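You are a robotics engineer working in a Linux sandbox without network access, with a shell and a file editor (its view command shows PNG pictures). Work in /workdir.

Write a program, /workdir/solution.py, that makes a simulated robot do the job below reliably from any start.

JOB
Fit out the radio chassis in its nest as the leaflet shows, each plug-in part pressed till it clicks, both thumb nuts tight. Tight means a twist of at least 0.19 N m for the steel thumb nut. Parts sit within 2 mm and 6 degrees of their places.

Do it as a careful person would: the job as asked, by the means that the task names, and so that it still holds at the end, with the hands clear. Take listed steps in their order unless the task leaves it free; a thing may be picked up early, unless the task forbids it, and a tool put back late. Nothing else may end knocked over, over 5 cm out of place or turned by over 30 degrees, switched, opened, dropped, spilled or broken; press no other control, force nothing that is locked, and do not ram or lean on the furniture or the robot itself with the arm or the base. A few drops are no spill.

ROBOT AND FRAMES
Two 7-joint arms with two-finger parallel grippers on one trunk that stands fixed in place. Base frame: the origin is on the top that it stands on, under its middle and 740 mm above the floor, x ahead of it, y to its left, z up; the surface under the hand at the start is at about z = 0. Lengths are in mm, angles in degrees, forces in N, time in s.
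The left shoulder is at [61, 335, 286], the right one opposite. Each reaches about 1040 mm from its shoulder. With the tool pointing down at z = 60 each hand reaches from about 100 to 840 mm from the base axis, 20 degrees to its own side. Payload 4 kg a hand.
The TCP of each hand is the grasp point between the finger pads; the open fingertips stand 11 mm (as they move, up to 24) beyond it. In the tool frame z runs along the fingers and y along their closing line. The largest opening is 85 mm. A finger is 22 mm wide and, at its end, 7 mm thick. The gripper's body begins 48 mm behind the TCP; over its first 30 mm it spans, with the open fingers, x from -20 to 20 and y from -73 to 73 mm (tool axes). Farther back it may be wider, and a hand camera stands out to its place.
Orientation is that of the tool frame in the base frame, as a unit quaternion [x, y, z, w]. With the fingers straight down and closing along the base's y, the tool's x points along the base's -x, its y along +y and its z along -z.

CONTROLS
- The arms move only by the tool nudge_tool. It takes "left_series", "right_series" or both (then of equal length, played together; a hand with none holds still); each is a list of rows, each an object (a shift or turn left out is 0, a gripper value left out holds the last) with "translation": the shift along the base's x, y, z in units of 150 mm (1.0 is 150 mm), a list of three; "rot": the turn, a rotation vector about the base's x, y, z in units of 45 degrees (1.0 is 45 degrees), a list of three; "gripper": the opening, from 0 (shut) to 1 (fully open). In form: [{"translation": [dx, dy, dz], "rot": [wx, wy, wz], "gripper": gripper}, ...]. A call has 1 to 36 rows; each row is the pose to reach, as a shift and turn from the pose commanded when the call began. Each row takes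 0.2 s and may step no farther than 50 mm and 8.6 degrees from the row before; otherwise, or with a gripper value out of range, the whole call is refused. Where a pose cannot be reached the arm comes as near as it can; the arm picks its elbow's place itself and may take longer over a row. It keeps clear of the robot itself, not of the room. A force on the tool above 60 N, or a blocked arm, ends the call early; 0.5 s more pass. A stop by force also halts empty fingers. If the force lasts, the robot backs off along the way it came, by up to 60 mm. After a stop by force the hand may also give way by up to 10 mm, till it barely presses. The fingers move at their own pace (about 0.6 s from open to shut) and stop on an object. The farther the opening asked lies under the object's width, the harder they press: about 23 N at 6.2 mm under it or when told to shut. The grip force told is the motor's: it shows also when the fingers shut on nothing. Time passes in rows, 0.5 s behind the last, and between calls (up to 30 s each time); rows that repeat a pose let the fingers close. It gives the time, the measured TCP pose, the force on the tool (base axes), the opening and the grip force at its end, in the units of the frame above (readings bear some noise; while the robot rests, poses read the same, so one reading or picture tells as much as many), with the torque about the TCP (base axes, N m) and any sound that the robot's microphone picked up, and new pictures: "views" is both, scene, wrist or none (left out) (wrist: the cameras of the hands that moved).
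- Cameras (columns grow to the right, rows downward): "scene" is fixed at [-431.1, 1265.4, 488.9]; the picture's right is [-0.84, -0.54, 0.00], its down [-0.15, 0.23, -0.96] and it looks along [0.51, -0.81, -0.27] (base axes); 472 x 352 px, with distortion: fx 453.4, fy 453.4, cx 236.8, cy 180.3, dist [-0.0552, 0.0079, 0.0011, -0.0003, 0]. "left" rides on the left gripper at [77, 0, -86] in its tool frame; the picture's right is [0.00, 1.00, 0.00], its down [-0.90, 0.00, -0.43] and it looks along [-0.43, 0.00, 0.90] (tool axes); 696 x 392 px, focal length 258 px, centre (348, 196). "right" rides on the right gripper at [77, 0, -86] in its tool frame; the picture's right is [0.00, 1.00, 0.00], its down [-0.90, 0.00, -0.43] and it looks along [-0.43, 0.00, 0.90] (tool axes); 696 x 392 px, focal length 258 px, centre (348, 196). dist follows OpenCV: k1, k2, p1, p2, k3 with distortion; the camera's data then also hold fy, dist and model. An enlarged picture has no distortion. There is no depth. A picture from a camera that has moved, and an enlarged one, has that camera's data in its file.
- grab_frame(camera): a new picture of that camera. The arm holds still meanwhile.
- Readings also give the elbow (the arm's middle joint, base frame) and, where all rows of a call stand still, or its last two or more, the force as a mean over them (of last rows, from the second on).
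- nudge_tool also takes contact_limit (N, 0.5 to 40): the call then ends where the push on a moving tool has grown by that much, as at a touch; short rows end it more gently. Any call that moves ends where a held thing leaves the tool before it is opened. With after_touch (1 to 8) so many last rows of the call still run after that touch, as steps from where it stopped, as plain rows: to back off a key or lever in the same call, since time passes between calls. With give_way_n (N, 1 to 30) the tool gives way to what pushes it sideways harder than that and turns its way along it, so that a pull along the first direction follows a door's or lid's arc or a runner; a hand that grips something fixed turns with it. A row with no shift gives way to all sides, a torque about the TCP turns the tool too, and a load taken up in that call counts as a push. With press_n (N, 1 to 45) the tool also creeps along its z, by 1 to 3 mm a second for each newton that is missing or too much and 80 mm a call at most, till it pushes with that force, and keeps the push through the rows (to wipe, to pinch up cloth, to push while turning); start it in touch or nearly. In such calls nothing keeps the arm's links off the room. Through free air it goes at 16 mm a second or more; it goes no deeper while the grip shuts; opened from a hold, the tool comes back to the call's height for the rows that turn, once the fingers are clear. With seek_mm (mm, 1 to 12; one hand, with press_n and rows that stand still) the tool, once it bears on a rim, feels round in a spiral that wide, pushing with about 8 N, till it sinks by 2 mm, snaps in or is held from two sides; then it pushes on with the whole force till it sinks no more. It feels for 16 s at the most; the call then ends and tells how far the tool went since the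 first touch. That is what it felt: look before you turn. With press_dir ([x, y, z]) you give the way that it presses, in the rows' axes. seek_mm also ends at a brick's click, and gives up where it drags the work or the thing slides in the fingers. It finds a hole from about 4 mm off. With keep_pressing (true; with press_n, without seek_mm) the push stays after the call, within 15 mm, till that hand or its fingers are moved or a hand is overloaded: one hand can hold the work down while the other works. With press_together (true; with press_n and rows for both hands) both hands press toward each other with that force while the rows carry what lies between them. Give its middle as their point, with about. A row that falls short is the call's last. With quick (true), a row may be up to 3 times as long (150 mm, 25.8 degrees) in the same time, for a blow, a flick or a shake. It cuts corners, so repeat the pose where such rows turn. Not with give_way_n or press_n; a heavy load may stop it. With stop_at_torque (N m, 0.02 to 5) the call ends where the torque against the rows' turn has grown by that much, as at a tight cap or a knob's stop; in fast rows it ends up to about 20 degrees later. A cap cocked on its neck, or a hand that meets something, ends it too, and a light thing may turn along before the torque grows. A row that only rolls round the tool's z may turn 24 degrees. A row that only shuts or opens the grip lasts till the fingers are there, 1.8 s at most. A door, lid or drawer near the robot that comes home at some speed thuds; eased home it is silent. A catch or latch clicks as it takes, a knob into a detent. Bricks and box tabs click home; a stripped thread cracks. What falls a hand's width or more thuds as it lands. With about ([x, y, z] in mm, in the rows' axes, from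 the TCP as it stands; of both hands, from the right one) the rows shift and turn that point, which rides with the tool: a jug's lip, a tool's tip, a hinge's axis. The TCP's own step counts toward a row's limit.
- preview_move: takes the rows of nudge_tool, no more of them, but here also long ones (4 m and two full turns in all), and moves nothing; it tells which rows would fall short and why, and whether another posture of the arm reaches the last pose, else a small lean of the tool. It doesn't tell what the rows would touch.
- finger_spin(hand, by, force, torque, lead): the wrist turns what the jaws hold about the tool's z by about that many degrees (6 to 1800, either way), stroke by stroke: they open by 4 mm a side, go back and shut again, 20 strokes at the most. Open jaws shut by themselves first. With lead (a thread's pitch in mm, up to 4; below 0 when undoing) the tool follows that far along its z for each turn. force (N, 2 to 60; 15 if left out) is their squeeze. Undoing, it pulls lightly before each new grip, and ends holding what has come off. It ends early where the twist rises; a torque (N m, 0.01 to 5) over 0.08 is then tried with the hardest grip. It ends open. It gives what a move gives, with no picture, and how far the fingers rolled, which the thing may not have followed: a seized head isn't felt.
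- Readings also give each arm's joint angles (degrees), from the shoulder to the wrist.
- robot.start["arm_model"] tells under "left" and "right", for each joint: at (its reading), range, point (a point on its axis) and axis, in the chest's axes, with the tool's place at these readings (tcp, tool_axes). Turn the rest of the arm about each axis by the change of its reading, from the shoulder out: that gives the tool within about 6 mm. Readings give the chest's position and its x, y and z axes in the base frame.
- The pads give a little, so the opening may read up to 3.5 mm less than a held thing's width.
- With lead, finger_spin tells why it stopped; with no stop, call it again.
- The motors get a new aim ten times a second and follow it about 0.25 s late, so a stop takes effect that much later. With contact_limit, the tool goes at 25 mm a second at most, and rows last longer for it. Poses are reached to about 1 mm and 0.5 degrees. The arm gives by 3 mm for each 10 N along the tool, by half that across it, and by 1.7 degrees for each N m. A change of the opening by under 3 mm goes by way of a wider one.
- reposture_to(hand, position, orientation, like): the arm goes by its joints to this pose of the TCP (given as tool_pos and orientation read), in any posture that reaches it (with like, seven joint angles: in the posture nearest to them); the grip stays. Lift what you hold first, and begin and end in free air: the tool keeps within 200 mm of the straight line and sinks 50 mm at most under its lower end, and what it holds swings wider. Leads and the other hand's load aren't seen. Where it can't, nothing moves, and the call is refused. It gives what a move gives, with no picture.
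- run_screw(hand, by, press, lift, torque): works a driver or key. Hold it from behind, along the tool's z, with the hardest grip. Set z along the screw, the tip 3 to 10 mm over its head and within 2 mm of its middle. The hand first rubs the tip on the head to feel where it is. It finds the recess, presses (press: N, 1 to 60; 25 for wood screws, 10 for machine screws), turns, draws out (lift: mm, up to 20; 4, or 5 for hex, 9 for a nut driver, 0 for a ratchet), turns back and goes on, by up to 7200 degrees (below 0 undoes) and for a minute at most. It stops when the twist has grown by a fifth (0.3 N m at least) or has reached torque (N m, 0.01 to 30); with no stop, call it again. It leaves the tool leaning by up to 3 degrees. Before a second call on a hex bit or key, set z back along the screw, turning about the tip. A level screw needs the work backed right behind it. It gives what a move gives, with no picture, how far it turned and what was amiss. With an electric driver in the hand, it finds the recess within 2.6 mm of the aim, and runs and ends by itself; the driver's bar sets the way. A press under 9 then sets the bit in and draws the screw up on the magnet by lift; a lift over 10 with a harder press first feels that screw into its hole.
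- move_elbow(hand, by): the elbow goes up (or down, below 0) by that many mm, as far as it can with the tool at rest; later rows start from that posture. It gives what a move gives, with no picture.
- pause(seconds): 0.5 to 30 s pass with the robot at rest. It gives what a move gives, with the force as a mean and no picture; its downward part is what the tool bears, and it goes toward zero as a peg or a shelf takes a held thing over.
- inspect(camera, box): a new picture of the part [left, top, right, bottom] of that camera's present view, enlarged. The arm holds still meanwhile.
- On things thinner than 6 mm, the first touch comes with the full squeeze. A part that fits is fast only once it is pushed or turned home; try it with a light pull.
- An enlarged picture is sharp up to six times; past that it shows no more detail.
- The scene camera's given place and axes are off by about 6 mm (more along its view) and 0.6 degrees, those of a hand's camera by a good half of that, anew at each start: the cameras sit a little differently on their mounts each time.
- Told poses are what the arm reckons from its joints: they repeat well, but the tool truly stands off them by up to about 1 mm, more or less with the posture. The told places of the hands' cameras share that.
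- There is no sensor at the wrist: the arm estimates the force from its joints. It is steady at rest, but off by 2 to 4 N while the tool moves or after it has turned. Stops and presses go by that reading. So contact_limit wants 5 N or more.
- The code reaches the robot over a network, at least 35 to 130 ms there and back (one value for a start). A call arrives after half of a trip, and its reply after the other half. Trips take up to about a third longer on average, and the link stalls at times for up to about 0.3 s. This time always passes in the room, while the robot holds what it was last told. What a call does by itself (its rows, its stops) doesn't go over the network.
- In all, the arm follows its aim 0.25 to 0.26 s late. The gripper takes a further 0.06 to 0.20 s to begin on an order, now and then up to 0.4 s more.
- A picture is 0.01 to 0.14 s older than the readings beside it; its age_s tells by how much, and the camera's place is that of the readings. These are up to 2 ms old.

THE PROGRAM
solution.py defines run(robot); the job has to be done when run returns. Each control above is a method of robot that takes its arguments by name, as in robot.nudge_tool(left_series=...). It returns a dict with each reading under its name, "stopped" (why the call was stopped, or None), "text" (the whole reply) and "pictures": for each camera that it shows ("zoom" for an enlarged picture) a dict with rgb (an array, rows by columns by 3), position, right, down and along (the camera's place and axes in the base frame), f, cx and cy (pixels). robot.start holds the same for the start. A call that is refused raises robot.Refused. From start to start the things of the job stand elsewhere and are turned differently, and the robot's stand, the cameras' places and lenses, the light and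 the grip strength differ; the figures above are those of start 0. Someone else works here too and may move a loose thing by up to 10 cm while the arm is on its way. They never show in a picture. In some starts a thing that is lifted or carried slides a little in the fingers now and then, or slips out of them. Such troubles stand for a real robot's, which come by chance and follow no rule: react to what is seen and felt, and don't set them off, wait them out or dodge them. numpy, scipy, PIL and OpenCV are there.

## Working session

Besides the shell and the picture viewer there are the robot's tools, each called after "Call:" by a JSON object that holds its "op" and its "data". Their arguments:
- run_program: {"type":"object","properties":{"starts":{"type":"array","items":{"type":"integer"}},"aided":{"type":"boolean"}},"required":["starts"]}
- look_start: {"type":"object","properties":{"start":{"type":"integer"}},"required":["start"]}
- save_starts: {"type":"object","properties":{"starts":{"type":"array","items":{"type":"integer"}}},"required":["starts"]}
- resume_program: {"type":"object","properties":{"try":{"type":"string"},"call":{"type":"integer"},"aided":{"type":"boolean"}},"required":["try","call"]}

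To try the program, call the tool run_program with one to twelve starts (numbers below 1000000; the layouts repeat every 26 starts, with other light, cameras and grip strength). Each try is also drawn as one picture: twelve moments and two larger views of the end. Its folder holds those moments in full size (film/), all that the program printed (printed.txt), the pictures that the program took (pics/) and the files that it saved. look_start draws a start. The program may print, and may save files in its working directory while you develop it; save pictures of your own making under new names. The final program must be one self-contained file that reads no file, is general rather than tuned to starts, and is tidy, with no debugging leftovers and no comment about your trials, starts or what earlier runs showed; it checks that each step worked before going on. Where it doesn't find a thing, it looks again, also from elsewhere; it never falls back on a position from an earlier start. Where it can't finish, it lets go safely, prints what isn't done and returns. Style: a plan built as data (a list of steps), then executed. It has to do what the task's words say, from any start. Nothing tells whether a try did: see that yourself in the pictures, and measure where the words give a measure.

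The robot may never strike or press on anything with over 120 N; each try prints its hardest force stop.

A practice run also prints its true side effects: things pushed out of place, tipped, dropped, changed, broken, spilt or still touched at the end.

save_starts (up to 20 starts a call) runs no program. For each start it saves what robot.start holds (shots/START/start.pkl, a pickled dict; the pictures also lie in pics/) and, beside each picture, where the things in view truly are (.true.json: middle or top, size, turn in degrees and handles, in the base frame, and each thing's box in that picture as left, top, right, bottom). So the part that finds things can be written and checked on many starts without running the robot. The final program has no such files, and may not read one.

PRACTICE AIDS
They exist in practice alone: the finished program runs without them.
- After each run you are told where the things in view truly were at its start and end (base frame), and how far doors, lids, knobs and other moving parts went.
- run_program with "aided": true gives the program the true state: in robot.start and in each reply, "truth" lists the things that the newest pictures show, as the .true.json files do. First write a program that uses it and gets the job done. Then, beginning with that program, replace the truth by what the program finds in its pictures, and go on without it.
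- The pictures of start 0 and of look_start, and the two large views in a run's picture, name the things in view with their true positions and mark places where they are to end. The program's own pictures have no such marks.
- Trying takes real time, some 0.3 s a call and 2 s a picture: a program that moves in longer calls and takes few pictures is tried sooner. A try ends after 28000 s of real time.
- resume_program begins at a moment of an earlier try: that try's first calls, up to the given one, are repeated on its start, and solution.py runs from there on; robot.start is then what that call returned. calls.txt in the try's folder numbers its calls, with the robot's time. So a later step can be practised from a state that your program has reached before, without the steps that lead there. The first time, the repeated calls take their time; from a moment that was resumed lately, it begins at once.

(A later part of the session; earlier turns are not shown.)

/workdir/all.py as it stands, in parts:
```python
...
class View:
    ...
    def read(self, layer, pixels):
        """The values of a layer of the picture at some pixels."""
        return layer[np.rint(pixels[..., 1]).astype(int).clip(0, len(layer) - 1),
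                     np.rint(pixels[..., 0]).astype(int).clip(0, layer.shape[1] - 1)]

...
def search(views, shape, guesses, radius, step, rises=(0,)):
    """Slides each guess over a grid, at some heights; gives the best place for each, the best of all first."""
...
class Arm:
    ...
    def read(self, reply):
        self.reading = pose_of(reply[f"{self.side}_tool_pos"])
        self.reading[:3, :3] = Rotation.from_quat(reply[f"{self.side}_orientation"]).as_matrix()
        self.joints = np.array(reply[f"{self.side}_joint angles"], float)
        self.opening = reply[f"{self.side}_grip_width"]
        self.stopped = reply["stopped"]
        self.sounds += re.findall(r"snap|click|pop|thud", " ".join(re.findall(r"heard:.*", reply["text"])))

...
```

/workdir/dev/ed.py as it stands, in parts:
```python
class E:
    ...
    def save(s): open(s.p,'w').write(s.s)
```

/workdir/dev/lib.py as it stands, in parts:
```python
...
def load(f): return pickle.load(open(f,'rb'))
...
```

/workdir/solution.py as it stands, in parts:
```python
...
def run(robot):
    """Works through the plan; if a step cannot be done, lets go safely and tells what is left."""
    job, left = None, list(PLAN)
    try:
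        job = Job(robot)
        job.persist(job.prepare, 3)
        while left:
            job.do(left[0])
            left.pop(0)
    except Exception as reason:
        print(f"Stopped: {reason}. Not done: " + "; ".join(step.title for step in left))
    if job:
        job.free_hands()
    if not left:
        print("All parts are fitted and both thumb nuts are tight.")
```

View /workdir/pics/m.png

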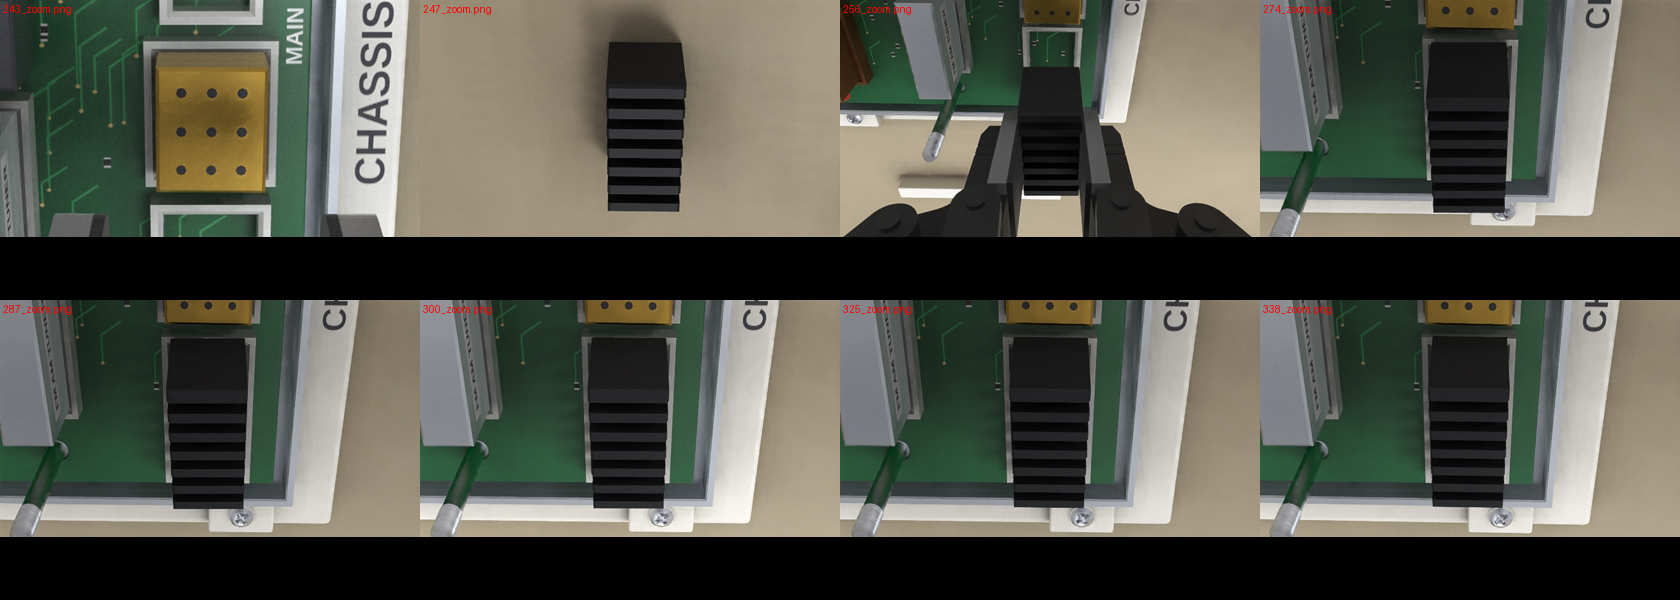

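```bash
cd /workdir && cat build.sh && ./build.sh plain_run && sed -i 's/job, left = None, list(PLAN)$/job, left = None, list(PLAN[:8])/' solution.py && grep -n "list(PLAN" solution.py && cat src/i_cell.py
```

```text
#!/bin/bash
# build.sh final | MAIN
cd /workdir
if [ "$1" = final ]; then cat src/*.py | grep -v '# dev$' > solution.py; else (cat src/*.py dev/wrap.py; cat $2 </dev/null; echo "MAIN = $1") > solution.py; fi
python3 -c "import ast;ast.parse(open('solution.py').read())"
2315:    job, left = None, list(PLAN[:8])


# ---------------------------------------------------------------- both arms in the room: moving and looking

SURVEY_HEIGHT = 340.0
POSSIBLE, LIKELY, SURE, CLEAR = 0.3, 0.42, 0.6, 0.7     # scores for how well a thing shows in pictures
AGREED, ASTRAY = 0.34, 0.47     # the least scores in views from all round: at rest on the bench, or lying anyhow


class Cell:
    """The robot in its room: brings the arms about safely and keeps track of where things are."""

    def __init__(self, robot):
        self.arms = {side: Arm(robot, side) for side in SHOULDER}
        self.shunned = []           # the stations that have led to trouble
        self.disturbed = set()      # the kinds of which a thing may have fallen over
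        self.mistaken = []          # the kinds and places that a closer look has ruled out
        self.last_place = None      # where a thing was last lost
        self.hints = []             # the scores, kinds and places of things that were seen too faintly since then
        self.chassis = None
        self.chassis_views = []     # how the chassis looked with nothing but the board in it
        views = [self.start_view(name, picture) for name, picture in robot.start["pictures"].items()]
        silhouettes = [view.silhouette() for view in views]
        bench = true_up(silhouettes, BENCH, find_bench(views))
        self.room = Room(bench, true_up(silhouettes, LEAFLET, find_leaflet(views, bench)))
        grid = [(x, y, 0) for x in range(-380, 381, 20) for y in range(-580, 581, 20)]
        cells = apply(bench, grid)
        near = np.min([np.linalg.norm((cells - shoulder)[:, :2], axis=1) for shoulder in SHOULDER.values()], 0) < 850
        self.cells = cells[near & (Space(self.room.uprights()).distance(cells + 10 * Z) > 0)]
        self.seen_bare = np.zeros(len(self.cells), bool)
        self.outlooks = [(side, pose, self.covered_from(pose)) for side, pose in self.outlook_poses()
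                         if joints_for(side, pose) is not None]
        self.silhouettes = []       # the wide views by which the bench and the leaflet are placed

    def start_view(self, name, picture):
        view = View(picture)
        if name in self.arms:
            self.arms[name].hide_fingers(view)
        self.hide_robot(view, name)
        bench = bench_tint(view)
        if name in self.arms:
            self.arms[name].bench = bench
        return view.compare(bench)

    def hide_robot(self, view, camera):
        for side, arm in self.arms.items():
            for solid in ball_solids(arm.balls()[:ARM_BALLS if side == camera else None]):
                view.hide(solid.points(), 8)
        for solid in TRUNK:
            view.hide(np.maximum(solid.points(), [-np.inf, -np.inf, 0]), 5)

    def other(self, arm):
        return next(other for other in self.arms.values() if other is not arm)

    # moving

    def travel(self, station):
        """Brings an arm to the first pose of a station; if the robot refuses, by other ways with more room."""
        arm = self.arms[station.side]
        for berth, margin in ((50, 15), (100, 25), (200, 30)):
            try:
                self.follow(arm, self.clear_way(arm, station, berth, margin)[:-1])
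                arm.swing(station.poses[0], station.joints[0])
                return arm
            except Blocked:
                note("travel trouble", berth, traceback.format_exc(0))  # dev
                if arm.stopped or berth == 200:
                    raise

    @contextlib.contextmanager
    def working_at(self, station):
        """Travels to a station, and shuns it from then on if the arm is blocked on the way or there."""
        try:
            yield self.travel(station)
        except Blocked:
            self.shunned.append(station)
            raise

    def clear_way(self, arm, station, berth, margin):
        """Postures that lead to a station, after the other arm has made that much room."""
        other, solids = self.other(arm), self.room.solids(without=arm.load)
        way = route(arm, station.joints[0], Space(solids), margin)
        if way is not None:
            track = np.vstack([sweep(a, b)[::2] for a, b in zip([arm.joints, *way], way)] + [station.joints])
            self.give_way(other, body_balls(arm.side, track, arm.carrying()).reshape(-1, 4), berth)
            way = route(arm, station.joints[0], Space(solids + ball_solids(other.balls(), 10)), margin)
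        if way is None:
            raise Blocked("there is no free way for the arm")
        return way

    @staticmethod
    def follow(arm, way):
        for joints in way:
            arm.swing(links(arm.side, joints)[2][0], joints)

    def give_way(self, arm, needed, berth):
        """Takes an idle arm to a posture on its own side, that far or more from some balls, if it is nearer."""
        hand = arm.carrying()

        def room_left(joints):
            balls = body_balls(arm.side, joints, hand)[0]
            return (cdist(balls[:, :3], needed[:, :3]) - balls[:, 3:] - needed[:, 3]).min()

        def worth(joints):
            tool = links(arm.side, joints)[2][0, :3, 3]
            aside = min(500, np.linalg.norm((tool - self.room.bench[:3, 3])[:2])) + 0.3 * tool[2]
            return min(berth + 40, room_left(joints)) + 0.1 * aside - 0.1 * np.abs(joints - arm.joints).max()

        now = room_left(arm.joints)
        if now > berth:
            return
        space = Space(self.room.solids() + ball_solids(self.other(arm).balls(), 10))
        places = [joints for joints in waypoints(arm.side, {np.clip(arm.joints[6], -100, 100)})
                  if -125 < joints[0] < 50 and links(arm.side, joints)[2][0, 2, 3] > 200 and room_left(joints) > now + 8
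                  and space.clearance(body_balls(arm.side, joints, hand)).min() > 15]
        for joints in sorted(places, key=worth, reverse=True)[:4]:
            way = route(arm, joints, space)
            if way is not None:
                return self.follow(arm, way)

    # looking

    def glance(self, arm, points=None):
        """A view with its tints, in which the robot is marked as of no use."""
        view = arm.picture(points)
        self.hide_robot(view, arm.side)
        return view.compare(arm.bench)

    def look(self, arm, points=None, without=None):
        """A view in which the robot, the leaflet and the known things but one are marked as of no use."""
        view = self.glance(arm, points)
        if points is None and arm.pose[2, 3] > 250 and len(self.silhouettes) < 14:
            self.silhouettes.append(view.silhouette())
            self.room.bench = true_up(self.silhouettes, BENCH, self.room.bench)
            self.room.leaflet = true_up(self.silhouettes, LEAFLET, self.room.leaflet)
        view.hide(apply(self.room.leaflet, np.vstack([LEAFLET_SHEET, LEAFLET_SHEET[:2] * [1, -1, 0]])), 4)
        for thing in self.room.things:
            if thing is not without:
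                self.hide_thing(view, thing)
        if without and not without.fitted:
            view.hidden[view.cover(apply(without.pose, without.kind.outer()), 3) > 0] = 0
            arm.hide_fingers(view)
        return view

    @staticmethod
    def hide_thing(view, thing):
        for block in thing.kind.blocks:
            view.hide(block_solid(thing.pose, *block).points(), 3)

    @staticmethod
    def outlook_poses():
        azimuths, reaches, rolls = range(-120, 121, 20), (260, 380, 500, 610), (0, 80, -80, 160, -160)
        for side, azimuth, reach, roll in itertools.product(SHOULDER, azimuths, reaches, rolls):
            yield side, upright_tool(side, *apply(at(*SHOULDER[side][:2], SURVEY_HEIGHT, azimuth), reach * X), roll)

    def covered_from(self, pose):
        """Which cells of the bench the camera would show well from a tool pose."""
        camera = pose @ CAMERA
        local = apply(inverse(camera), self.cells)
        pixels = PICTURE / 2 + FOCAL_LENGTH * local[:, :2] / np.maximum(local[:, 2:], 1)
        covered = ((pixels > 25) & (pixels < [670, 220])).all(1) & steep(camera[:3, 3], self.cells)
        covered[covered] = Space(self.room.uprights()).in_sight(camera[:3, 3], self.cells[covered] + 20 * Z)
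        return covered

    def missing(self, kinds):
        """Those of a list of kinds, which may repeat, that are not among the known things."""
        known = [thing.kind for thing in self.room.things]
        return [kind for kind in dict.fromkeys(kinds) if known.count(kind) < kinds.count(kind)]

    def loose(self, kind=None):
        return [thing for thing in self.room.things if not thing.fitted and kind in (None, thing.kind)]

    def lose(self, thing):
        """Forgets where a thing is."""
        self.room.things.remove(thing)
        self.disturbed.add(thing.kind)
        self.last_place, self.hints = thing.pose[:3, 3], []

    def ups_of(self, kind):
        return kind.ups if kind in self.disturbed else (Z,)

    def locate(self, kind):
        """The loose things of a kind, looked for and examined as far as needed; one gone astray comes first."""
        thorough = False
        for _ in range(8):
            if not self.survey([part for part in PARTS if part is kind], self.last_place) and not thorough:
                thorough = True
                if not self.seek_astray(kind):
                    self.mistaken, self.room.things = [], [thing for thing in self.room.things if thing.fitted]
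                    self.survey(PARTS)
            if all([self.examine(thing) for thing in self.loose(kind) if thing.certainty < SURE]):
                break
        if not self.loose(kind):
            raise Failure(f"the {kind.name} is nowhere to be seen")
        return [thing for thing in self.loose(kind) if thing.astray] or self.loose(kind)

    def survey(self, kinds, around=None, spread=150.0):
        """Looks over the bench, first round a place if one is given; tells whether all these kinds are then known."""
        interest = np.ones(len(self.cells))
        if around is not None:
            interest = 0.01 + np.exp(-0.5 * (np.linalg.norm((self.cells - around)[:, :2], axis=1) / spread) ** 2)
        outlooks = list(self.outlooks)
        for _ in range(14):
            if not self.missing(kinds):
                break
            station, covered = self.best_outlook(outlooks, interest)
            try:
                arm = self.travel(station)
            except Trouble:
                continue
            arm.rest()
            interest *= np.where(self.scan(arm), 0.01, np.where(covered, 0.4, 1))
        return not self.missing(kinds)

    def best_outlook(self, outlooks, interest):
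        """Takes the most telling outlook that can be reached off the list."""
        def worth(outlook):
            side, pose, covered = outlook
            return interest[covered].sum() / (1 + np.abs(joints_for(side, pose) - self.arms[side].joints).max() / 400)

        space = Space(self.room.solids())
        outlooks.sort(key=worth)
        while outlooks:
            side, pose, covered = outlooks.pop()
            station = station_for(side, [pose], hand_balls(self.arms[side].opening), space)
            if station and station.cost < 8:
                return station, covered
        raise Trouble("there is no place left to look from")

    def sought(self):
        """The kinds that an unknown patch may be: at first the chassis, then those that are not all fitted."""
        fitted = [thing.kind for thing in self.room.things if thing.fitted]
        if not fitted:
            return self.missing([CHASSIS])
        return [kind for kind in dict.fromkeys(PARTS) if fitted.count(kind) < PARTS.count(kind)]

    def scan(self, arm):
        """Looks closely at each unknown patch in view; gives the cells that are then accounted for."""
        view = self.look(arm)
        within, unclear = bench_layer(view, self.room.bench), np.zeros_like(view.hidden)
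        while (blob := next(iter(blobs(view, within & (unclear == 0))), None)) is not None:
            pixels = np.argwhere(blob)[:, ::-1]
            whole = ((pixels > 3) & (pixels < PICTURE - 4)).all()
            thing = None
            if (whole and steep(view.eye, view.on_plane(pixels.mean(0), 0), 50)
                    and any(could_be(view, kind, pixels) for kind in self.sought())):
                thing = self.identify(arm, view, blob)
            if thing and self.admit(thing):
                self.hide_thing(view, thing)
            else:
                unclear |= cv2.dilate(blob.astype(np.uint8), np.ones((3, 3)))
        pixels = view.project(self.cells)
        plain = cv2.erode((within & view.bare & (view.hidden == 0)).astype(np.uint8), np.ones((15, 15)))
        bare = view.shows(pixels) & (view.read(plain, pixels) > 0)
        self.seen_bare |= bare
        note("scan", [kind.name[:8] for kind in self.missing(PARTS)])  # dev
        return (Space(self.room.solids()[3:]).distance(self.cells + 5 * Z) < 0) | bare & steep(view.eye, self.cells)

    def identify(self, arm, view, blob):
        """The thing that a patch shows in an enlarged picture, or None."""
        pixels = np.argwhere(blob)[:, ::-1]
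        room = 14 * view.scale(view.on_plane(pixels.mean(0), 0))
        close = self.look(arm, view.on_plane(corners(pixels.min(0) - room, pixels.max(0) + room), 0))
        grown = cv2.dilate(blob.astype(np.uint8), np.ones((5, 5)))
        layer = view.read(grown, view.project(close.on_plane(close.pixels(), 0))) > 0
        results = [(*recognise(close, kind, layer, up), kind) for kind in self.sought() for up in self.ups_of(kind)]
        results = [(score * shown(close, kind, pose) ** 3, pose, kind) for score, pose, kind in results
                   if score and not self.ruled_out(kind, pose)]
        self.hints += [(score, kind, kind.middle(pose)) for score, pose, kind in results if score > 0.05]
        score, pose, kind = best_of(results + [(0.0, None, None)])
        note("identify", view.on_plane(pixels.mean(0), 10), [(k.name[:8], round(s, 2)) for s, _, k in sorted(results, key=lambda r: -r[0])[:4] if s > 0.02])  # dev
        keep("blob", (close, layer, [(s, p, k.name) for s, p, k in results]))  # dev
        if kind is CHASSIS or kind in self.disturbed:
            return Thing(kind, pose, min(score, 0.9 * SURE)) if score > POSSIBLE else None
        return Thing(kind, pose, score) if score > LIKELY else None

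    def ruled_out(self, kind, pose):
        return any(kind is other and np.linalg.norm(kind.middle(pose) - place) < 15 for other, place in self.mistaken)

    def admit(self, thing):
        """Adds a thing to the room; if there would be too many of its kind, it has to outdo the least certain one."""
        if not self.missing([CHASSIS, *PARTS]).count(thing.kind):
            rival = min(self.loose(thing.kind), key=lambda other: other.certainty)
            if rival.certainty >= thing.certainty:
                return False
            self.room.things.remove(rival)
        self.room.things.append(thing)
        return True

    def views_round(self, arms, middle, height, take_view):
        """Views of a point from four sides, with the tool at about that height, by further arms if one gets too few."""
        views = []
        for arm in arms:
            for roll in sorted((-135, -45, 45, 135), reverse=bool(arm.joints[6] > 0)):
                if station := self.viewpoint(arm.side, middle, height, roll):
                    with contextlib.suppress(Trouble):
                        self.travel(station).grip(85)
                        views.append(take_view(arm))
            if len(views) >= 3:
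                break
        return views

    def viewpoint(self, side, middle, height, roll):
        """A station from which the camera sees a point, as nearly from over it as there is room for; or None."""
        space, sight = Space(self.room.solids()), Space(self.room.uprights())
        steps = np.linspace(-0.35, 0.35, 5) * height
        shifts = sorted(itertools.product(steps, steps, (height, height + 50)), key=np.linalg.norm)
        leans = [pose_of(turn=lean * at(yaw=yaw)[:3, 0]) for lean in (15, 30) for yaw in range(0, 360, 45)]
        options = [(np.eye(4), shift) for shift in shifts] + [(lean, shift) for lean in leans for shift in shifts[:3]]
        poses = (at(*middle) @ lean @ shifted(upright_tool(side, *middle * [1, 1, 0] + shift, roll) @ at(-10), -middle)
                 for lean, shift in options)
        stations = (station_for(side, [pose], hand_balls(85), space) for pose in poses
                    if sight.in_sight((pose @ CAMERA)[:3, 3], middle[None]).all())
        return next((station for station in stations if station and station.cost < 10), None)

    def arms_for(self, point):
        """Both arms, first the one that works more easily at a point."""
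        return sorted(self.arms.values(), key=lambda arm: abs(np.linalg.norm(point - SHOULDER[arm.side]) - 500))

    def examine(self, thing):
        """Makes sure of what a thing is and which way up it lies; forgets it if it is something else."""
        kind, middle, views = thing.kind, thing.kind.middle(thing.pose), []
        if kind is not BOARD:
            views = self.views_round(self.arms_for(middle), middle, 75,
                                     lambda arm: self.look(arm, apply(thing.pose, kind.outer(8)), thing))
        quality, pose = study(views, kind, middle, self.ups_of(kind)) if views else (1.0, thing.pose)
        note("examine", kind.name, len(views), "views", quality, pose is not None and (kind.up_at(pose), kind.middle(pose)), "was", kind.up_at(thing.pose), middle)  # dev
        keep("study", (views, kind.name, thing.pose, pose))  # dev
        if quality < CLEAR and kind in self.disturbed:
            raised = [shifted(thing.pose, z * Z) for z in (4, 8, 12)]
            score, leaning = study_astray(views, kind, middle + 4 * Z, self.taken_room(thing), raised)
            note("examine astray", score, kind.middle(leaning), tilt_of(leaning))  # dev
            if score > max(ASTRAY, quality + 0.1) and (quality < AGREED or kind.propped(leaning)):
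                thing.astray, quality, pose = True, score, leaning
        if quality < AGREED:
            self.room.things.remove(thing)
            self.mistaken.append((kind, middle))
            return False
        thing.pose, thing.certainty = pose, 1.0
        return True

    def taken_room(self, without=None):
        """The space in which a fallen thing cannot lie."""
        return Space(self.room.solids()[:1] + self.room.blocks(without, sockets=False))

    def chassis_round(self):
        """Views of the chassis and its nest from all round."""
        frame = self.chassis.pose[:3, 3] + corners((-140, -140, 0), (140, 140, 65))
        return self.views_round(self.arms_for(frame.mean(0)), frame.mean(0), 170, lambda arm: self.glance(arm, frame))

    def seek_astray(self, kind):
        """Looks for a thing in the chassis, and where it was seen faintly on the bench; tells whether it is found."""
        views, space, middle = self.chassis_round(), self.taken_room(), self.chassis.pose[:3, 3]
        places = list(stray_places(views, self.chassis_views, kind, middle, space)[:6]) if views else []
        keep("wide", (views, self.chassis_views, kind.name, self.chassis.pose[:3, 3], [(t.kind.name, t.pose, t.fitted) for t in self.room.things], self.room.bench, self.room.leaflet))  # dev
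        hints = [place + 4 * Z for _, other, place in sorted(self.hints, key=lambda hint: -hint[0]) if other is kind]
        for place in places + spread_out(hints, 20)[:4]:
            close = self.views_round(self.arms_for(place), place, place[2] + 75,
                                     lambda arm: self.peer(arm, place, max(kind.size) / 2 + 14))
            score, pose = study_astray(close, kind, place, space) if len(close) > 1 else (0.0, None)
            note("ASTRAY", kind.name, place, score, pose is not None and (kind.middle(pose), kind.up_at(pose), tilt_of(pose)))  # dev
            keep("close", (close, kind.name, place, pose))  # dev
            if score > ASTRAY:
                self.room.things.append(Thing(kind, pose, astray=True))
                return True
        return False

    def peer(self, arm, point, radius):
        """A close view of a point, in which the known things that stand before it are marked as of no use."""
        view = self.glance(arm, point + radius * corners(-np.ones(3), np.ones(3)))
        for solid in self.room.blocks():
            if solid.lies_before(point, view.eye):
                view.hide(solid.points(), 0.5)
        return view

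    def calibrate(self, arm, chassis):
        """Finds how the camera sits on the hand, and the chassis's exact place, from views of it from all round."""
        frame = apply(chassis.pose, CHASSIS.outer(8))
        views = self.views_round([arm], frame.mean(0), 170, lambda _: self.look(arm, frame, chassis))
        if len(views) < 3:
            raise Trouble("the chassis cannot be seen from enough sides")

        def fit_from(start):
            def place(x, view):
                camera = view.told @ pose_of(start + x[3:6], x[6:9])
                return view.pose @ inverse(camera) @ chassis.pose @ at(x[0], x[1], 0, x[2])

            x, quality = fit(views, CHASSIS.shape, place, (10, 10, 3, 4, 4, 6, 0.5, 0.5, 0.5),
                             (16, 12, 8, 8, 6, 4, 3, 2, 1.5, 1, 0.6, 0.4))
            note("calibrate", start, x, quality)  # dev
            return quality, pose_of(start + x[3:6], x[6:9]), chassis.pose @ at(x[0], x[1], 0, x[2])

        quality, mount, pose = best_of(fit_from(z * Z) for z in (0, -6, 6))
        if quality < 0.65:
            raise Trouble("the chassis does not show clearly")
        for view in views:
            view.pose = view.told @ mount
        arm.mount, self.silhouettes = mount, []
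        chassis.pose = arm.chassis = max((pose, pose @ at(yaw=180)),
                                         key=lambda pose: redness(views, apply(pose, RED_PIN)))
        note("chassis", chassis.pose[:3, 3], yaw_of(chassis.pose), [redness(views, apply(p, RED_PIN)) for p in (pose, pose @ at(yaw=180))])  # dev
```

Call:
{"op": "run_program", "data": {"starts": [250]}}

```text
start 250: the program ran to its end; ended at 484 s after 260 calls; force stops 0; side effects: none; picture: runs/047_start250/film.png
truly, at the start (base frame, mm): green main board middle [197.0, -16.0, 23.0], turned -115.0 degrees; white spacer middle [-2.0, -143.0, 16.0], turned 71.0 degrees; white spacer middle [-47.0, -135.0, 16.0], turned 4.0 degrees; hold-down bridge middle [350.0, -530.0, 8.0], turned -76.0 degrees; brown power connector middle [436.0, -72.0, 12.0], turned -34.0 degrees; grey speaker connector middle [54.0, 138.0, 12.0], turned -27.0 degrees; yellow phone connector middle [194.0, 162.0, 12.0], turned -176.0 degrees; silver tuner middle [591.0, -297.0, 15.0], turned 77.0 degrees; blue wireless module middle [630.0, -412.0, 15.0], turned -42.0 degrees; black heat sink middle [449.0, -346.0, 13.0], turned 169.0 degrees; gold shield can middle [276.0, -358.0, 8.0], turned -40.0 degrees; orange relay middle [380.0, -66.0, 11.0], turned 127.0 degrees; orange relay middle [715.0, -417.0, 11.0], turned -95.0 degrees; red blade fuse middle [223.0, -297.0, 10.0], turned -110.0 degrees; green blade fuse middle [537.0, -314.0, 10.0], turned 31.0 degrees; steel thumb nut middle [397.0, -425.0, 9.0], turned 100.0 degrees
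truly, at the end (base frame, mm): green main board middle [306.0, -176.0, 32.0], turned -45.0 degrees; white spacer middle [-2.0, -143.0, 16.0], turned 71.0 degrees; white spacer middle [-47.0, -135.0, 16.0], turned 4.0 degrees; hold-down bridge middle [350.0, -530.0, 8.0], turned -76.0 degrees; brown power connector middle [309.0, -108.0, 34.0], turned -45.0 degrees; grey speaker connector middle [343.0, -142.0, 34.0], turned -45.0 degrees; yellow phone connector middle [374.0, -173.0, 34.0], turned 135.0 degrees; silver tuner middle [282.0, -152.0, 37.0], turned 135.0 degrees; blue wireless module middle [332.0, -202.0, 37.0], turned -45.0 degrees; black heat sink middle [233.0, -169.0, 35.0], turned 135.0 degrees; gold shield can middle [263.0, -199.0, 30.0], turned -45.0 degrees; orange relay middle [380.0, -66.0, 11.0], turned 127.0 degrees; orange relay middle [715.0, -417.0, 11.0], turned -95.0 degrees; red blade fuse middle [223.0, -297.0, 10.0], turned -110.0 degrees; green blade fuse middle [537.0, -314.0, 10.0], turned 31.0 degrees; steel thumb nut middle [397.0, -425.0, 9.0], turned 100.0 degrees
Trouble: the yellow phone connector was not between the fingers.
All parts are fitted and both thumb nuts are tight.
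robot time 484.0 real 576 cpu 64 MB 213
```

```bash
cd /workdir && grep -A14 "STEP black" runs/047_start250/log.txt | cut -c1-200; ls dev; cat dev/wrap.py; python3 - <<'E'
import glob,re,collections
# sequences of plug lines per step
cnt=collections.Counter(); ex=[]
for f in sorted(glob.glob('runs/0[2-4]*/log.txt')):
    L=open(f).read().split('\n'); cur=None; seq=[]
    def flush():
        if cur and seq:
            n=sum(1 for s in seq if ' 9 ' in s[:40] and 'plug' in s); pr=any('PRESS' in s for s in seq)
            cnt[(cur,n,pr)]+=1
            if n>1 or pr: ex.append((f,cur,list(seq)))
    for l in L:
        if 'STEP' in l:
            flush(); cur=' '.join(l.split('STEP')[1].split()[:2]); seq=[]
        elif re.search(r'\bplug\b|PRESS|seated|board \[',l): seq.append(l)
    flush()
for k in sorted(cnt): print(k,cnt[k])
import pickle; pickle.dump(ex,open('/tmp/ex.pkl','wb'))
E
```

```text
[446 #238] STEP black heat sink into its socket right pitch 8 8 cost 17 final True [ 449.11 -346.      0.  ] [0. 0. 1.]
[452 #239]       r repos [-15  28   0  88   0  64   0] -> [523.4, -454.2, 210.1] w 19.2 F [-6.7, -1.7, 0.9] [-16  28  -1  88   0  64   0] 
[454 #240]       r repos [ -3  32   0 103  -1  52  -6] -> [461.3, -348.5, 109.8] w 19.2 F [-5.3, -2.5, 2.0] [ -4  32   0 104  -1  52  -7] 
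[455 #241]       r nudge [0 0 0] g=32 lim=None -> [461.1, -348.6, 109.7] w 32.0 F [-5.6, -2.2, 1.5] 
[455 #242] hover black heat sink 0.5304465953533589 0.5925925925925926 [-0.03  0.1   0.  ] 0.01528339086747652
[455 #242]    kept 044_hover
[457 #243]       r nudge [-10.27   2.05 -52.27] g=-1 lim=None -> [450.7, -346.7, 57.5] w 32.0 F [-4.8, -1.8, 3.2] 
[459 #244]       r nudge [  0.   0. -22.] g=-1 lim=7 -> [450.6, -346.6, 35.2] w 32.0 F [-1.1, 0.4, -0.7] 
[461 #245]       r nudge [0 0 0] g=0 lim=None -> [450.6, -346.6, 35.1] w 20.0 F [-1.4, 0.4, -0.8] 
[462 #246]       r nudge [10.25 -1.95 95.  ] g=-1 lim=None -> [461.0, -348.8, 130.2] w 20.0 F [-1.4, 0.0, -1.9] 
[467 #247]       l repos [  0 -13   0 132   0  60 -30] -> [239.5, 329.9, 230.4] w 27.9 F [2.9, 0.7, -1.4] [  0 -13   0 132   0  60 -29] 
[470 #248]       r repos [ 32  10   0 137 -13  36 -66] -> [234.5, -170.1, 130.7] w 20.0 F [-0.3, -0.6, -1.9] [ 29  10  -3 137 -13  36 -66] 
[472 #249]       r nudge [ -0.15   0.15 -38.88] g=-1 lim=None -> [234.2, -170.5, 91.8] w 20.0 F [-1.0, -1.8, -0.4] 
[472 #250] board [-0.5  -0.44  0.15] 0.6039989440563001
[473 #251]       r nudge [ -0.36  -0.37 -25.35] g=-1 lim=None -> [234.1, -170.6, 66.7] w 20.0 F [-1.1, -0.8, -1.2] 
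a0.py
a1.py
a10.py
a11.py
a12.py
a13.py
a14.py
a15.py
a16.py
a17.py
a2.py
a3.py
a4.py
a5.py
a6.py
a7.py
a8.py
a9.py
b1.py
b2.py
b3.py
b4.py
b5.py
b6.py
ba.py
ba_board.py
ba_ch.py
ba_parts.py
base0.py
bench.py
benches.pkl
blind.py
board_fit.pkl
bs.sh
c1.py
c2.py
c3.py
ch_fit.pkl
col0.py
drop_data.py
drop_recover.py
e1.py
e2.py
e3.py
ed.py
h1.py
h2.py
hooks.py
k1.py
l1.py
l2.py
lg.sh
lib.py
m1.py
m2.py
m3.py
m4.py
mast.py
mock.py
mont.py
n1.py
n2.py
nutx.py
ortho.py
p1.py
p2.py
p3.py
pr.sh
probe.py
probe2.py
r1.py
r2.py
rect.py
rooms.pkl
route_cases.pkl
s1.py
sl.py
st1.py
t1.py
t2.py
t3.py
t3b.py
t4.py
t5.py
t_common.py
tmask.py
v1.py
v2.py
w1.py
w2.py
w3.py
w4.py
w5.py
w5b.py
w6.py
w7.py
wrap.py


# ---- development wrapper
import resource, pickle, time, traceback
np.set_printoptions(precision=2, suppress=True, linewidth=200)
CAP = 3500; LOG = None; NOW = [0.0]; COUNT = [0]; CALLS = [0]; TRUTH = [None]
def note(*a):
    LOG.write(f"[{NOW[0]:.0f} #{CALLS[0]}] " + " ".join(str(x) for x in a).replace('np.float64', '').replace('np.float32', '').replace('array', '') + "\n"); LOG.flush()
def slim(x):
    if isinstance(x, View):
        return dict(view=1, jpg=cv2.imencode('.png', x.rgb.astype(np.uint8))[1], told=x.told, pose=x.pose, f=x.f, middle=x.middle, hidden=np.packbits(x.hidden > 0),
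                    bench=None if x.tints is None else tint_of(x.soft[0, 0]) - x.tints[0, 0])
    if isinstance(x, np.ndarray) and x.dtype == bool and x.ndim == 2: return dict(bits=np.packbits(x), shape=x.shape)
    if isinstance(x, (list, tuple)): return [slim(y) for y in x]
    return x
def keep(name, data):
    COUNT[0] += 1
    pickle.dump((slim(data), TRUTH[0]), open(f"{COUNT[0]:03d}_{name}.pkl", "wb")); note("   kept", f"{COUNT[0]:03d}_{name}")
class Cap(BaseException): pass
class Proxy:
    def __init__(s, robot): s.r = robot; s.start = robot.start; s.Refused = robot.Refused
    def __getattr__(s, name):
        def call(**k):
            if NOW[0] > CAP: raise Cap('time cap')
            side = k.get('hand') or k.get('camera') or ('left' if 'left_series' in k else 'right' if 'right_series' in k else s.side)
            s.side = side
            try: r = getattr(s.r, name)(**k)
            except s.r.Refused as e:
                note('   REFUSED', name, k.get('position'), k.get('like'), e); raise
            NOW[0] = r.get('t', NOW[0]); CALLS[0] += 1; TRUTH[0] = r.get('truth', TRUTH[0])
            if name not in ('grab_frame', 'inspect', 'pause'):
                extra = [l for l in r['text'].split('\n') if not l.startswith(('left_', 'right_', 'chest', 't:', 'stopped in', 'left joints', 'right joints', 'truth'))]
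                rows = k.get(side + '_series')
                what = f"{np.array(rows[-1].get('translation', [0, 0, 0])) * 150} g={rows[0].get('gripper', -1 / 85) * 85:.0f} lim={k.get('contact_limit')}" if rows else np.round(k['like']).astype(int) if 'like' in k else {a: b for a, b in k.items() if a != 'hand'}
                note('     ', side[0], name[:5], what, '->', r[side + '_tool_pos'], 'w', r[side + '_grip_width'], 'F', r[side + '_contact_force'], *([np.round(r[side + '_joint angles']).astype(int)] if not rows else []), (r['stopped'] or '')[:150], *extra)
            return r
        return call
plain_run = globals().get('run')
def survey_only(robot):
    cell = Cell(robot)
    cell.survey([CHASSIS], cell.room.bench[:3, 3], 100)
    chassis = cell.room.things[0]
    for arm in sorted(cell.arms.values(), key=lambda arm: np.linalg.norm((arm.pose - chassis.pose)[:2, 3])): cell.calibrate(arm, chassis)
    try: cell.survey([step.kind for step in PLAN])
    finally:
        pickle.dump((cell.room.bench, cell.room.leaflet, [(t.kind.name, t.pose) for t in cell.room.things], cell.cells, cell.seen_bare), open('room.pkl', 'wb'))
        print('found', len(cell.room.things), 'at', NOW[0])
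def run(robot):
    global LOG
    LOG = open('log.txt', 'w'); t = time.time()
    try: MAIN(Proxy(robot))
    except (Exception, Cap) as e: print('CRASH', repr(e)[:200]); note(traceback.format_exc())
    print('robot time', NOW[0], 'real', round(time.time() - t), 'cpu', round(time.process_time()), 'MB', resource.getrusage(resource.RUSAGE_SELF).ru_maxrss // 1024)
('black heat', 1, False) 66
('black heat', 1, True) 2
('black heat', 2, False) 1
('black heat', 4, False) 1
('black heat', 6, False) 5
('blue wireless', 1, False) 72
('blue wireless', 1, True) 1
('blue wireless', 5, False) 1
('board onto', 0, False) 87
('bridge onto', 0, False) 66
('brown power', 1, False) 75
('brown power', 1, True) 2
('first spacer', 0, False) 70
('first thumb', 0, False) 64
('gold shield', 1, False) 67
('gold shield', 1, True) 3
('green blade', 1, False) 59
('green blade', 1, True) 4
('grey speaker', 1, False) 77
('orange relay', 1, False) 131
('orange relay', 1, True) 1
('orange relay', 6, False) 1
('red blade', 1, False) 63
('second spacer', 0, False) 67
('second thumb', 0, False) 54
('silver tuner', 1, False) 72
('silver tuner', 1, True) 2
('silver tuner', 6, False) 1
('yellow phone', 1, False) 73
('yellow phone', 1, True) 2
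('yellow phone', 3, False) 1
('yellow phone', 6, False) 6
```

```bash
cd /workdir && grep -A32 "#251\]" runs/047_start250/log.txt | cut -c1-220; python3 - <<'E'
import pickle
ex=pickle.load(open('/tmp/ex.pkl','rb'))
for f,c,seq in ex:
    n=sum(1 for s in seq if ' 9 ' in s[:40] and 'plug' in s)
    if n==6: print(f,c,'six',seq[1][:100]); continue
    print(f,c)
    for s in seq: print('    ',s[:130])
E
```

```text
[473 #251]       r nudge [ -0.36  -0.37 -25.35] g=-1 lim=None -> [234.1, -170.6, 66.7] w 20.0 F [-1.1, -0.8, -1.2] 
[476 #252]       r nudge [  0.    0.  -18.5] g=-1 lim=9 -> [234.1, -170.6, 57.1] w 20.0 F [0.1, 1.2, 0.3] stopped in row 13 (right hand): the force on the tool changed by as much as was asked; the commanded pose now lies
[478 #253]       r nudge [ 0.    0.   -9.25] g=-1 lim=9 -> [234.1, -170.7, 57.1] w 20.0 F [0.1, 0.1, 0.1] stopped in row 5 (right hand): the force on the tool changed by as much as was asked; the commanded pose now lies 
[478 #253] plug (0, 0) 9 0.3 [-0.21 -0.05] ['snap']
[479 #254]       r nudge [ 0.  0. -1.] g=26 lim=None -> [234.0, -170.8, 56.3] w 26.0 F [-0.1, 0.2, 0.0] 
[480 #255]       r nudge [ 0.    0.   73.25] g=-1 lim=None -> [234.3, -170.8, 129.6] w 26.0 F [1.1, 0.0, -1.9] 
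[480 #256] seated black heat sink -0.5815502641856618 0.6094772797220933 ['snap']
[480 #256]    kept 045_seated
[482 #258]       l nudge [0. 0. 3.] g=-1 lim=None -> [240.1, 329.8, 233.4] w 27.9 F [0.9, 1.0, 0.5] 
[484 #260]       r nudge [0.   0.   5.54] g=-1 lim=None -> [234.1, -171.0, 135.0] w 26.0 F [0.9, -0.9, -2.4] 
runs/025_start105/log.txt yellow phone six [261 #145] plug (0, 0) 9 7.0 [-1.51  0.04] []
runs/025_start105/log.txt black heat
     [549 #311] board [-0.84 -1.33  0.25] 0.662527657850043
     [557 #315] plug (0, 0) 9 3.1 [0.43 0.09] ['snap']
     [560 #318] seated black heat sink 2.50474143618521 0.5959951870604676 ['snap']
     [560 #318]    kept 069_seated
     [567 #321] PRESS 12 0.8140565585435127 ['snap']
runs/025_start106/log.txt black heat
     [482 #260] board [0.38 0.16 0.24] 0.6073912085074948
     [489 #263] plug (0, 0) 9 6.5 [0.6  0.08] []
     [494 #266] plug (0, 0) 9 6.5 [ 0.21 -0.42] []
     [499 #269] plug (1.3, 0) 9 6.6 [ 1.95 -0.17] []
     [504 #272] plug (-1.3, 0) 9 4.4 [-1.49 -0.02] []
     [507 #273] plug (-1.3, 0) 14 4.2 [-1.48 -0.02] []
     [512 #275] plug (-1.3, 0) 19 0.6 [0.11 0.09] ['snap']
     [517 #281] seated black heat sink -0.6208106983205433 0.7223094366614974 ['snap']
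     [517 #281]    kept 058_seated
runs/025_start106/log.txt orange relay
     [572 #312] board [ 0.   -0.47  0.17] 0.9258700894879754
     [578 #315] plug (0, 0) 9 5.6 [0.01 0.2 ] []
     [580 #316] plug (0, 0) 14 3.9 [0.11 0.  ] ['snap']
     [582 #319] seated orange relay 6.029794765130568 0.6761290629458666 ['snap']
     [582 #319]    kept 066_seated
     [589 #322] PRESS 12 1.2496988152778101 ['snap']
runs/025_start108/log.txt brown power
     [201 #111] board [ 0.21 -0.13  0.32] 0.9219764156328006
     [206 #114] plug (0, 0) 9 5.3 [-0.53  0.45] []
     [209 #115] plug (0, 0) 14 3.6 [-0.48  0.4 ] []
     [211 #116] plug (0, 0) 19 1.6 [-0.57  0.3 ] ['snap']
     [214 #119] seated brown power connector 2.1318990884758797 0.8602107500997702 ['snap']
     [214 #119]    kept 040_seated
     [221 #122] PRESS 12 0.3303519551152334 ['snap']
runs/025_start108/log.txt yellow phone six [354 #177] plug (0, 0) 9 8.1 [-0.48  0.14] []
runs/025_start108/log.txt yellow phone six [426 #221] plug (0, 0) 9 7.0 [ 1.16 -0.4 ] []
runs/025_start108/log.txt yellow phone
     [487 #259] board [-1.16  0.27  0.43] 0.9826723741065889
     [493 #262] plug (0, 0) 9 8.1 [ 2.55 -0.49] []
     [499 #265] plug (0, 0) 9 8.2 [ 2.49 -0.77] []
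     [504 #268] plug (1.3, 0) 9 8.2 [ 2.61 -0.75] []
runs/025_start108/log.txt yellow phone six [629 #336] plug (0, 0) 9 6.2 [ 1.83 -0.49] []
runs/025_start108/log.txt black heat six [1030 #566] plug (0, 0) 9 7.6 [-0.09 -0.38] []
runs/025_start108/log.txt black heat six [1096 #607] plug (0, 0) 9 9.2 [-0.22 -0.13] []
runs/025_start108/log.txt black heat six [1163 #648] plug (0, 0) 9 9.3 [0.2  0.07] []
runs/025_start113/log.txt blue wireless
     [450 #226] board [ 0.33 -0.11  0.36] 0.5071266331677039
     [456 #229] plug (0, 0) 9 3.2 [-0.72 -0.14] []
     [458 #230] plug (0, 0) 14 3.0 [-1.11  0.15] []
     [462 #231] plug (0, 0) 19 3.1 [-0.87 -0.39] []
     [466 #233] plug (0, 0) 23 3.1 [-3.03 -1.01] []
     [469 #237] seated blue wireless module 4.669396387647115 0.7104592914339217 []
     [469 #237]    kept 055_seated
     [476 #240] PRESS 12 5.878651921851045 []
     [479 #241] PRESS 18 5.778651921851036 []
     [483 #242] PRESS 24 5.978651921851039 []
     [487 #243] PRESS 32 6.578651921851048 []
     [495 #251] seated blue wireless module 4.469623804774258 0.7524769935467118 []
     [495 #251]    kept 056_seated
     [501 #254] PRESS 12 5.501776084078713 []
     [504 #255] PRESS 18 5.501776084078713 []
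     [508 #256] PRESS 24 5.501776084078713 []
     [514 #258] PRESS 32 4.901776084078705 []
     [521 #266] seated blue wireless module 2.7468574030841673 0.7202094569894596 []
     [521 #266]    kept 057_seated
     [528 #269] PRESS 12 5.475965301533378 []
     [531 #270] PRESS 18 5.475965301533378 []
     [534 #271] PRESS 24 5.275965301533375 []
     [540 #273] PRESS 32 -0.12403469846663029 ['snap']
runs/025_start113/log.txt black heat six [676 #343] plug (0, 0) 9 11.2 [0.25 0.03] []
runs/025_start113/log.txt black heat six [740 #384] plug (0, 0) 9 10.9 [ 0.42 -0.14] []
runs/025_start113/log.txt black heat
     [800 #422] board [-0.14  0.86  0.25] 0.642642180793457
     [805 #425] plug (0, 0) 9 6.0 [ 0.22 -0.26] []
     [812 #429] plug (0, 0) 9 4.1 [ 1.88 -0.17] []
     [814 #430] plug (0, 0) 14 4.1 [1.79 0.13] []
     [816 #431] plug (0, 0) 19 3.2 [1.29 0.34] []
     [819 #432] plug (0, 0) 23 0.8 [0.44 0.99] ['snap']
     [821 #435] seated black heat sink -0.2570302811161156 0.7255391974063643 ['snap']
     [821 #435]    kept 077_seated
runs/025_start114/log.txt yellow phone six [400 #208] plug (0, 0) 9 9.7 [ 0.87 -0.37] []
runs/025_start114/log.txt yellow phone
     [578 #311] board [1.58 0.17 0.13] 0.987889358084701
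     [586 #315] plug (0, 0) 9 5.2 [ 0.22 -0.11] []
     [588 #316] plug (0, 0) 14 3.7 [ 0.42 -0.31] ['snap']
     [591 #319] seated yellow phone connector 2.290210197608431 0.9677794330645169 ['snap']
     [591 #319]    kept 075_seated
     [598 #322] PRESS 12 0.8294690597473675 ['snap']
runs/025_start120/log.txt yellow phone
     [394 #169] board [-0.72 -0.34  0.36] 0.9767584388424885
     [400 #172] plug (0, 0) 9 3.5 [-0.69 -0.6 ] []
     [402 #173] plug (0, 0) 14 3.4 [-0.55 -0.88] []
     [405 #174] plug (0, 0) 19 3.3 [-0.44 -0.46] []
     [408 #175] plug (0, 0) 23 3.2 [-0.26 -0.79] []
     [410 #178] seated yellow phone connector 1.296608039037583 0.514671384265514 []
     [410 #178]    kept 042_seated
     [416 #181] PRESS 12 4.44760296481428 []
     [420 #182] PRESS 18 0.1476029648142827 ['snap']
runs/025_start120/log.txt blue wireless
     [463 #211] board [-0.54 -0.13  0.28] 0.834123105053061
     [468 #214] plug (0, 0) 9 6.0 [-1.16  0.26] []
     [472 #217] plug (0, 0) 9 6.0 [-1.19  0.33] []
     [477 #220] plug (1.3, 0) 9 6.0 [-1.19 -0.06] []
     [482 #223] plug (-1.3, 0) 9 6.1 [-1.02  0.12] []
     [486 #226] plug (0, 1) 9 5.8 [-1.05  0.13] []
     [489 #227] plug (0, 1) 14 2.9 [-1.19  0.42] ['snap']
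     [491 #230] seated blue wireless module 0.9036052622407595 0.9092909350964455 ['snap']
     [491 #230]    kept 050_seated
runs/025_start120/log.txt orange relay six [634 #309] plug (0, 0) 9 6.3 [ 0.42 -0.13] []
runs/025_start125/log.txt brown power
     [429 #238] board [-0.5  -0.23  0.4 ] 0.9263924453676627
     [435 #241] plug (0, 0) 9 5.2 [ 0.32 -0.02] []
     [438 #242] plug (0, 0) 14 3.8 [ 0.61 -0.22] []
     [442 #244] plug (0, 0) 19 0.5 [ 0.97 -0.16] ['snap']
     [448 #250] seated brown power connector 2.511679558809302 0.9612522555694296 ['snap']
     [448 #250]    kept 095_seated
     [455 #253] PRESS 12 1.0832321170127273 ['snap']
runs/025_start125/log.txt yellow phone six [526 #290] plug (0, 0) 9 6.5 [ 0.95 -0.15] []
runs/025_start125/log.txt silver tuner six [634 #356] plug (0, 0) 9 9.1 [-2.72 -0.82] []
runs/028_start142/log.txt gold shield
     [477 #233] board [ 0.01 -0.32  0.31] 0.9800248343502066
     [483 #236] plug (0, 0) 9 -0.1 [-0.08  0.14] ['snap']
     [486 #239] seated gold shield can 3.778019106168628 0.7618673047239172 ['snap']
     [486 #239]    kept 046_seated
     [493 #242] PRESS 12 0.10656843392536075 ['snap']
runs/028_start150/log.txt silver tuner
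     [328 #159] board [ 0.98 -0.29  0.29] 0.7128586134215562
     [334 #162] plug (0, 0) 9 0.2 [-0.03 -0.28] ['snap']
     [336 #165] seated silver tuner 3.2239120237525256 0.7885805879925222 ['snap']
     [336 #165]    kept 033_seated
     [343 #168] PRESS 12 0.3038813133040179 ['snap']
runs/028_start150/log.txt green blade
     [579 #291] board [ 0.98 -0.84  0.21] 0.6061480984257906
     [585 #294] plug (0, 0) 9 3.8 [0.13 0.43] []
     [588 #295] plug (0, 0) 14 -0.5 [0.13 0.03] ['snap']
     [590 #298] seated green blade fuse 3.442331291922102 0.7548260115057588 ['snap']
     [590 #298]    kept 046_seated
     [597 #301] PRESS 12 -0.6466982629037901 ['snap']
runs/031_start188/log.txt green blade
     [912 #420] board [0.73 0.61 0.2 ] 0.6262740481903617
     [918 #423] plug (0, 0) 9 3.7 [ 0.49 -0.14] []
     [921 #424] plug (0, 0) 14 -0.4 [ 0.6  -0.34] ['snap']
     [924 #427] seated green blade fuse 3.3253645776114666 0.7374061813998355 ['snap']
     [924 #427]    kept 066_seated
     [931 #430] PRESS 12 -0.4079960038362884 ['snap']
runs/033_start209/log.txt gold shield
     [484 #237] board [ 0.18 -0.7   0.31] 0.9444027577704774
     [491 #240] plug (0, 0) 9 0.2 [-0.33 -0.03] ['snap']
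     [493 #243] seated gold shield can 2.535163873209985 0.7061460413082318 ['snap']
     [493 #243]    kept 044_seated
     [501 #246] PRESS 12 0.5586386582623604 ['snap']
runs/033_start211/log.txt silver tuner
     [378 #184] board [0.99 0.11 0.65] 0.5342790362429286
     [386 #187] plug (0, 0) 9 -0.1 [ 1.37 -0.19] ['snap']
     [388 #190] seated silver tuner 2.19253922628317 0.7983549494228747 ['snap']
     [388 #190]    kept 037_seated
     [395 #193] PRESS 12 0.5553359807402245 ['snap']
runs/033_start216/log.txt black heat
     [558 #272] board [-0.77  0.16  0.32] 0.6176522618126153
     [565 #275] plug (0, 0) 9 0.4 [-0.53 -0.16] ['snap']
     [567 #278] seated black heat sink -0.6917156235336215 0.6520390160370658 ['snap', 'pop']
     [567 #278]    kept 046_seated
     [574 #281] PRESS 12 0.7070656298952542 ['snap', 'pop', 'snap']
runs/033_start216/log.txt green blade
     [660 #331] board [-0.32 -0.33  0.2 ] 0.6566417892029712
     [666 #334] plug (0, 0) 9 3.7 [0.15 0.08] []
     [669 #335] plug (0, 0) 14 -0.5 [ 0.65 -0.12] ['snap']
     [672 #338] seated green blade fuse 3.8261676281431534 0.7323231937583914 ['snap']
     [672 #338]    kept 052_seated
     [679 #341] PRESS 12 -0.04568214432555351 ['snap']
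runs/045_start1035/log.txt gold shield
     [574 #265] board [-0.12 -0.36  0.41] 0.9007766279787662
     [580 #268] plug (0, 0) 9 0.3 [0.01 0.09] ['snap']
     [583 #271] seated gold shield can 4.267510130428768 0.6170570163492174 ['snap']
     [583 #271]    kept 045_seated
     [590 #274] PRESS 12 0.5411583536567406 ['snap']
runs/045_start1105/log.txt green blade
     [753 #369] board [-0.13 -0.07  0.15] 0.624336402033064
     [759 #372] plug (0, 0) 9 3.9 [ 0.37 -0.  ] []
     [762 #373] plug (0, 0) 14 -0.2 [0.37 0.4 ] ['snap']
     [764 #376] seated green blade fuse 2.724910535813123 0.7993431022898092 ['snap']
     [764 #376]    kept 062_seated
     [772 #379] PRESS 12 -0.15713445325751252 ['snap']
```

```bash
cd /workdir && ls runs/047_start250/pics | tail -8; cat runs/046_start250/pics/256_zoom.json; echo; python3 - <<'E'
import glob,json,numpy as np,cv2
from PIL import Image
fs=sorted(glob.glob('runs/047_start250/pics/*_zoom.png'))
b=fs[-2]; a='runs/046_start250/pics/256_zoom.png'
print(open(b.replace('.png','.json')).read())
A,B=Image.open(a),Image.open(b); print(A.size,B.size)
M=Image.new('RGB',(1400,400)); M.paste(A,(0,0)); M.paste(B,(700,0))
M=Image.fromarray((255*(np.array(M)/255.)**0.6).astype(np.uint8)); M.save('pics/m.png')
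E
```

```text
276_zoom.json
276_zoom.png
280_zoom.json
280_zoom.png
289_zoom.json
289_zoom.png
295_zoom.json
295_zoom.png
{"position": [298.7, -232.9, 166.4], "right": [-0.6922, -0.7218, -0.0021], "down": [-0.6014, 0.5752, 0.5545], "along": [-0.399, 0.3851, -0.8321], "f": 585.2, "cx": 361.4, "cy": 105.2, "age_s": 0.04}
{"position": [296.8, -232.4, 166.7], "right": [-0.7056, -0.7086, -0.0021], "down": [-0.5931, 0.5891, 0.5488], "along": [-0.3875, 0.3885, -0.8359], "f": 590.7, "cx": 363.0, "cy": 101.8, "age_s": 0.033}
(696, 392) (696, 392)
```

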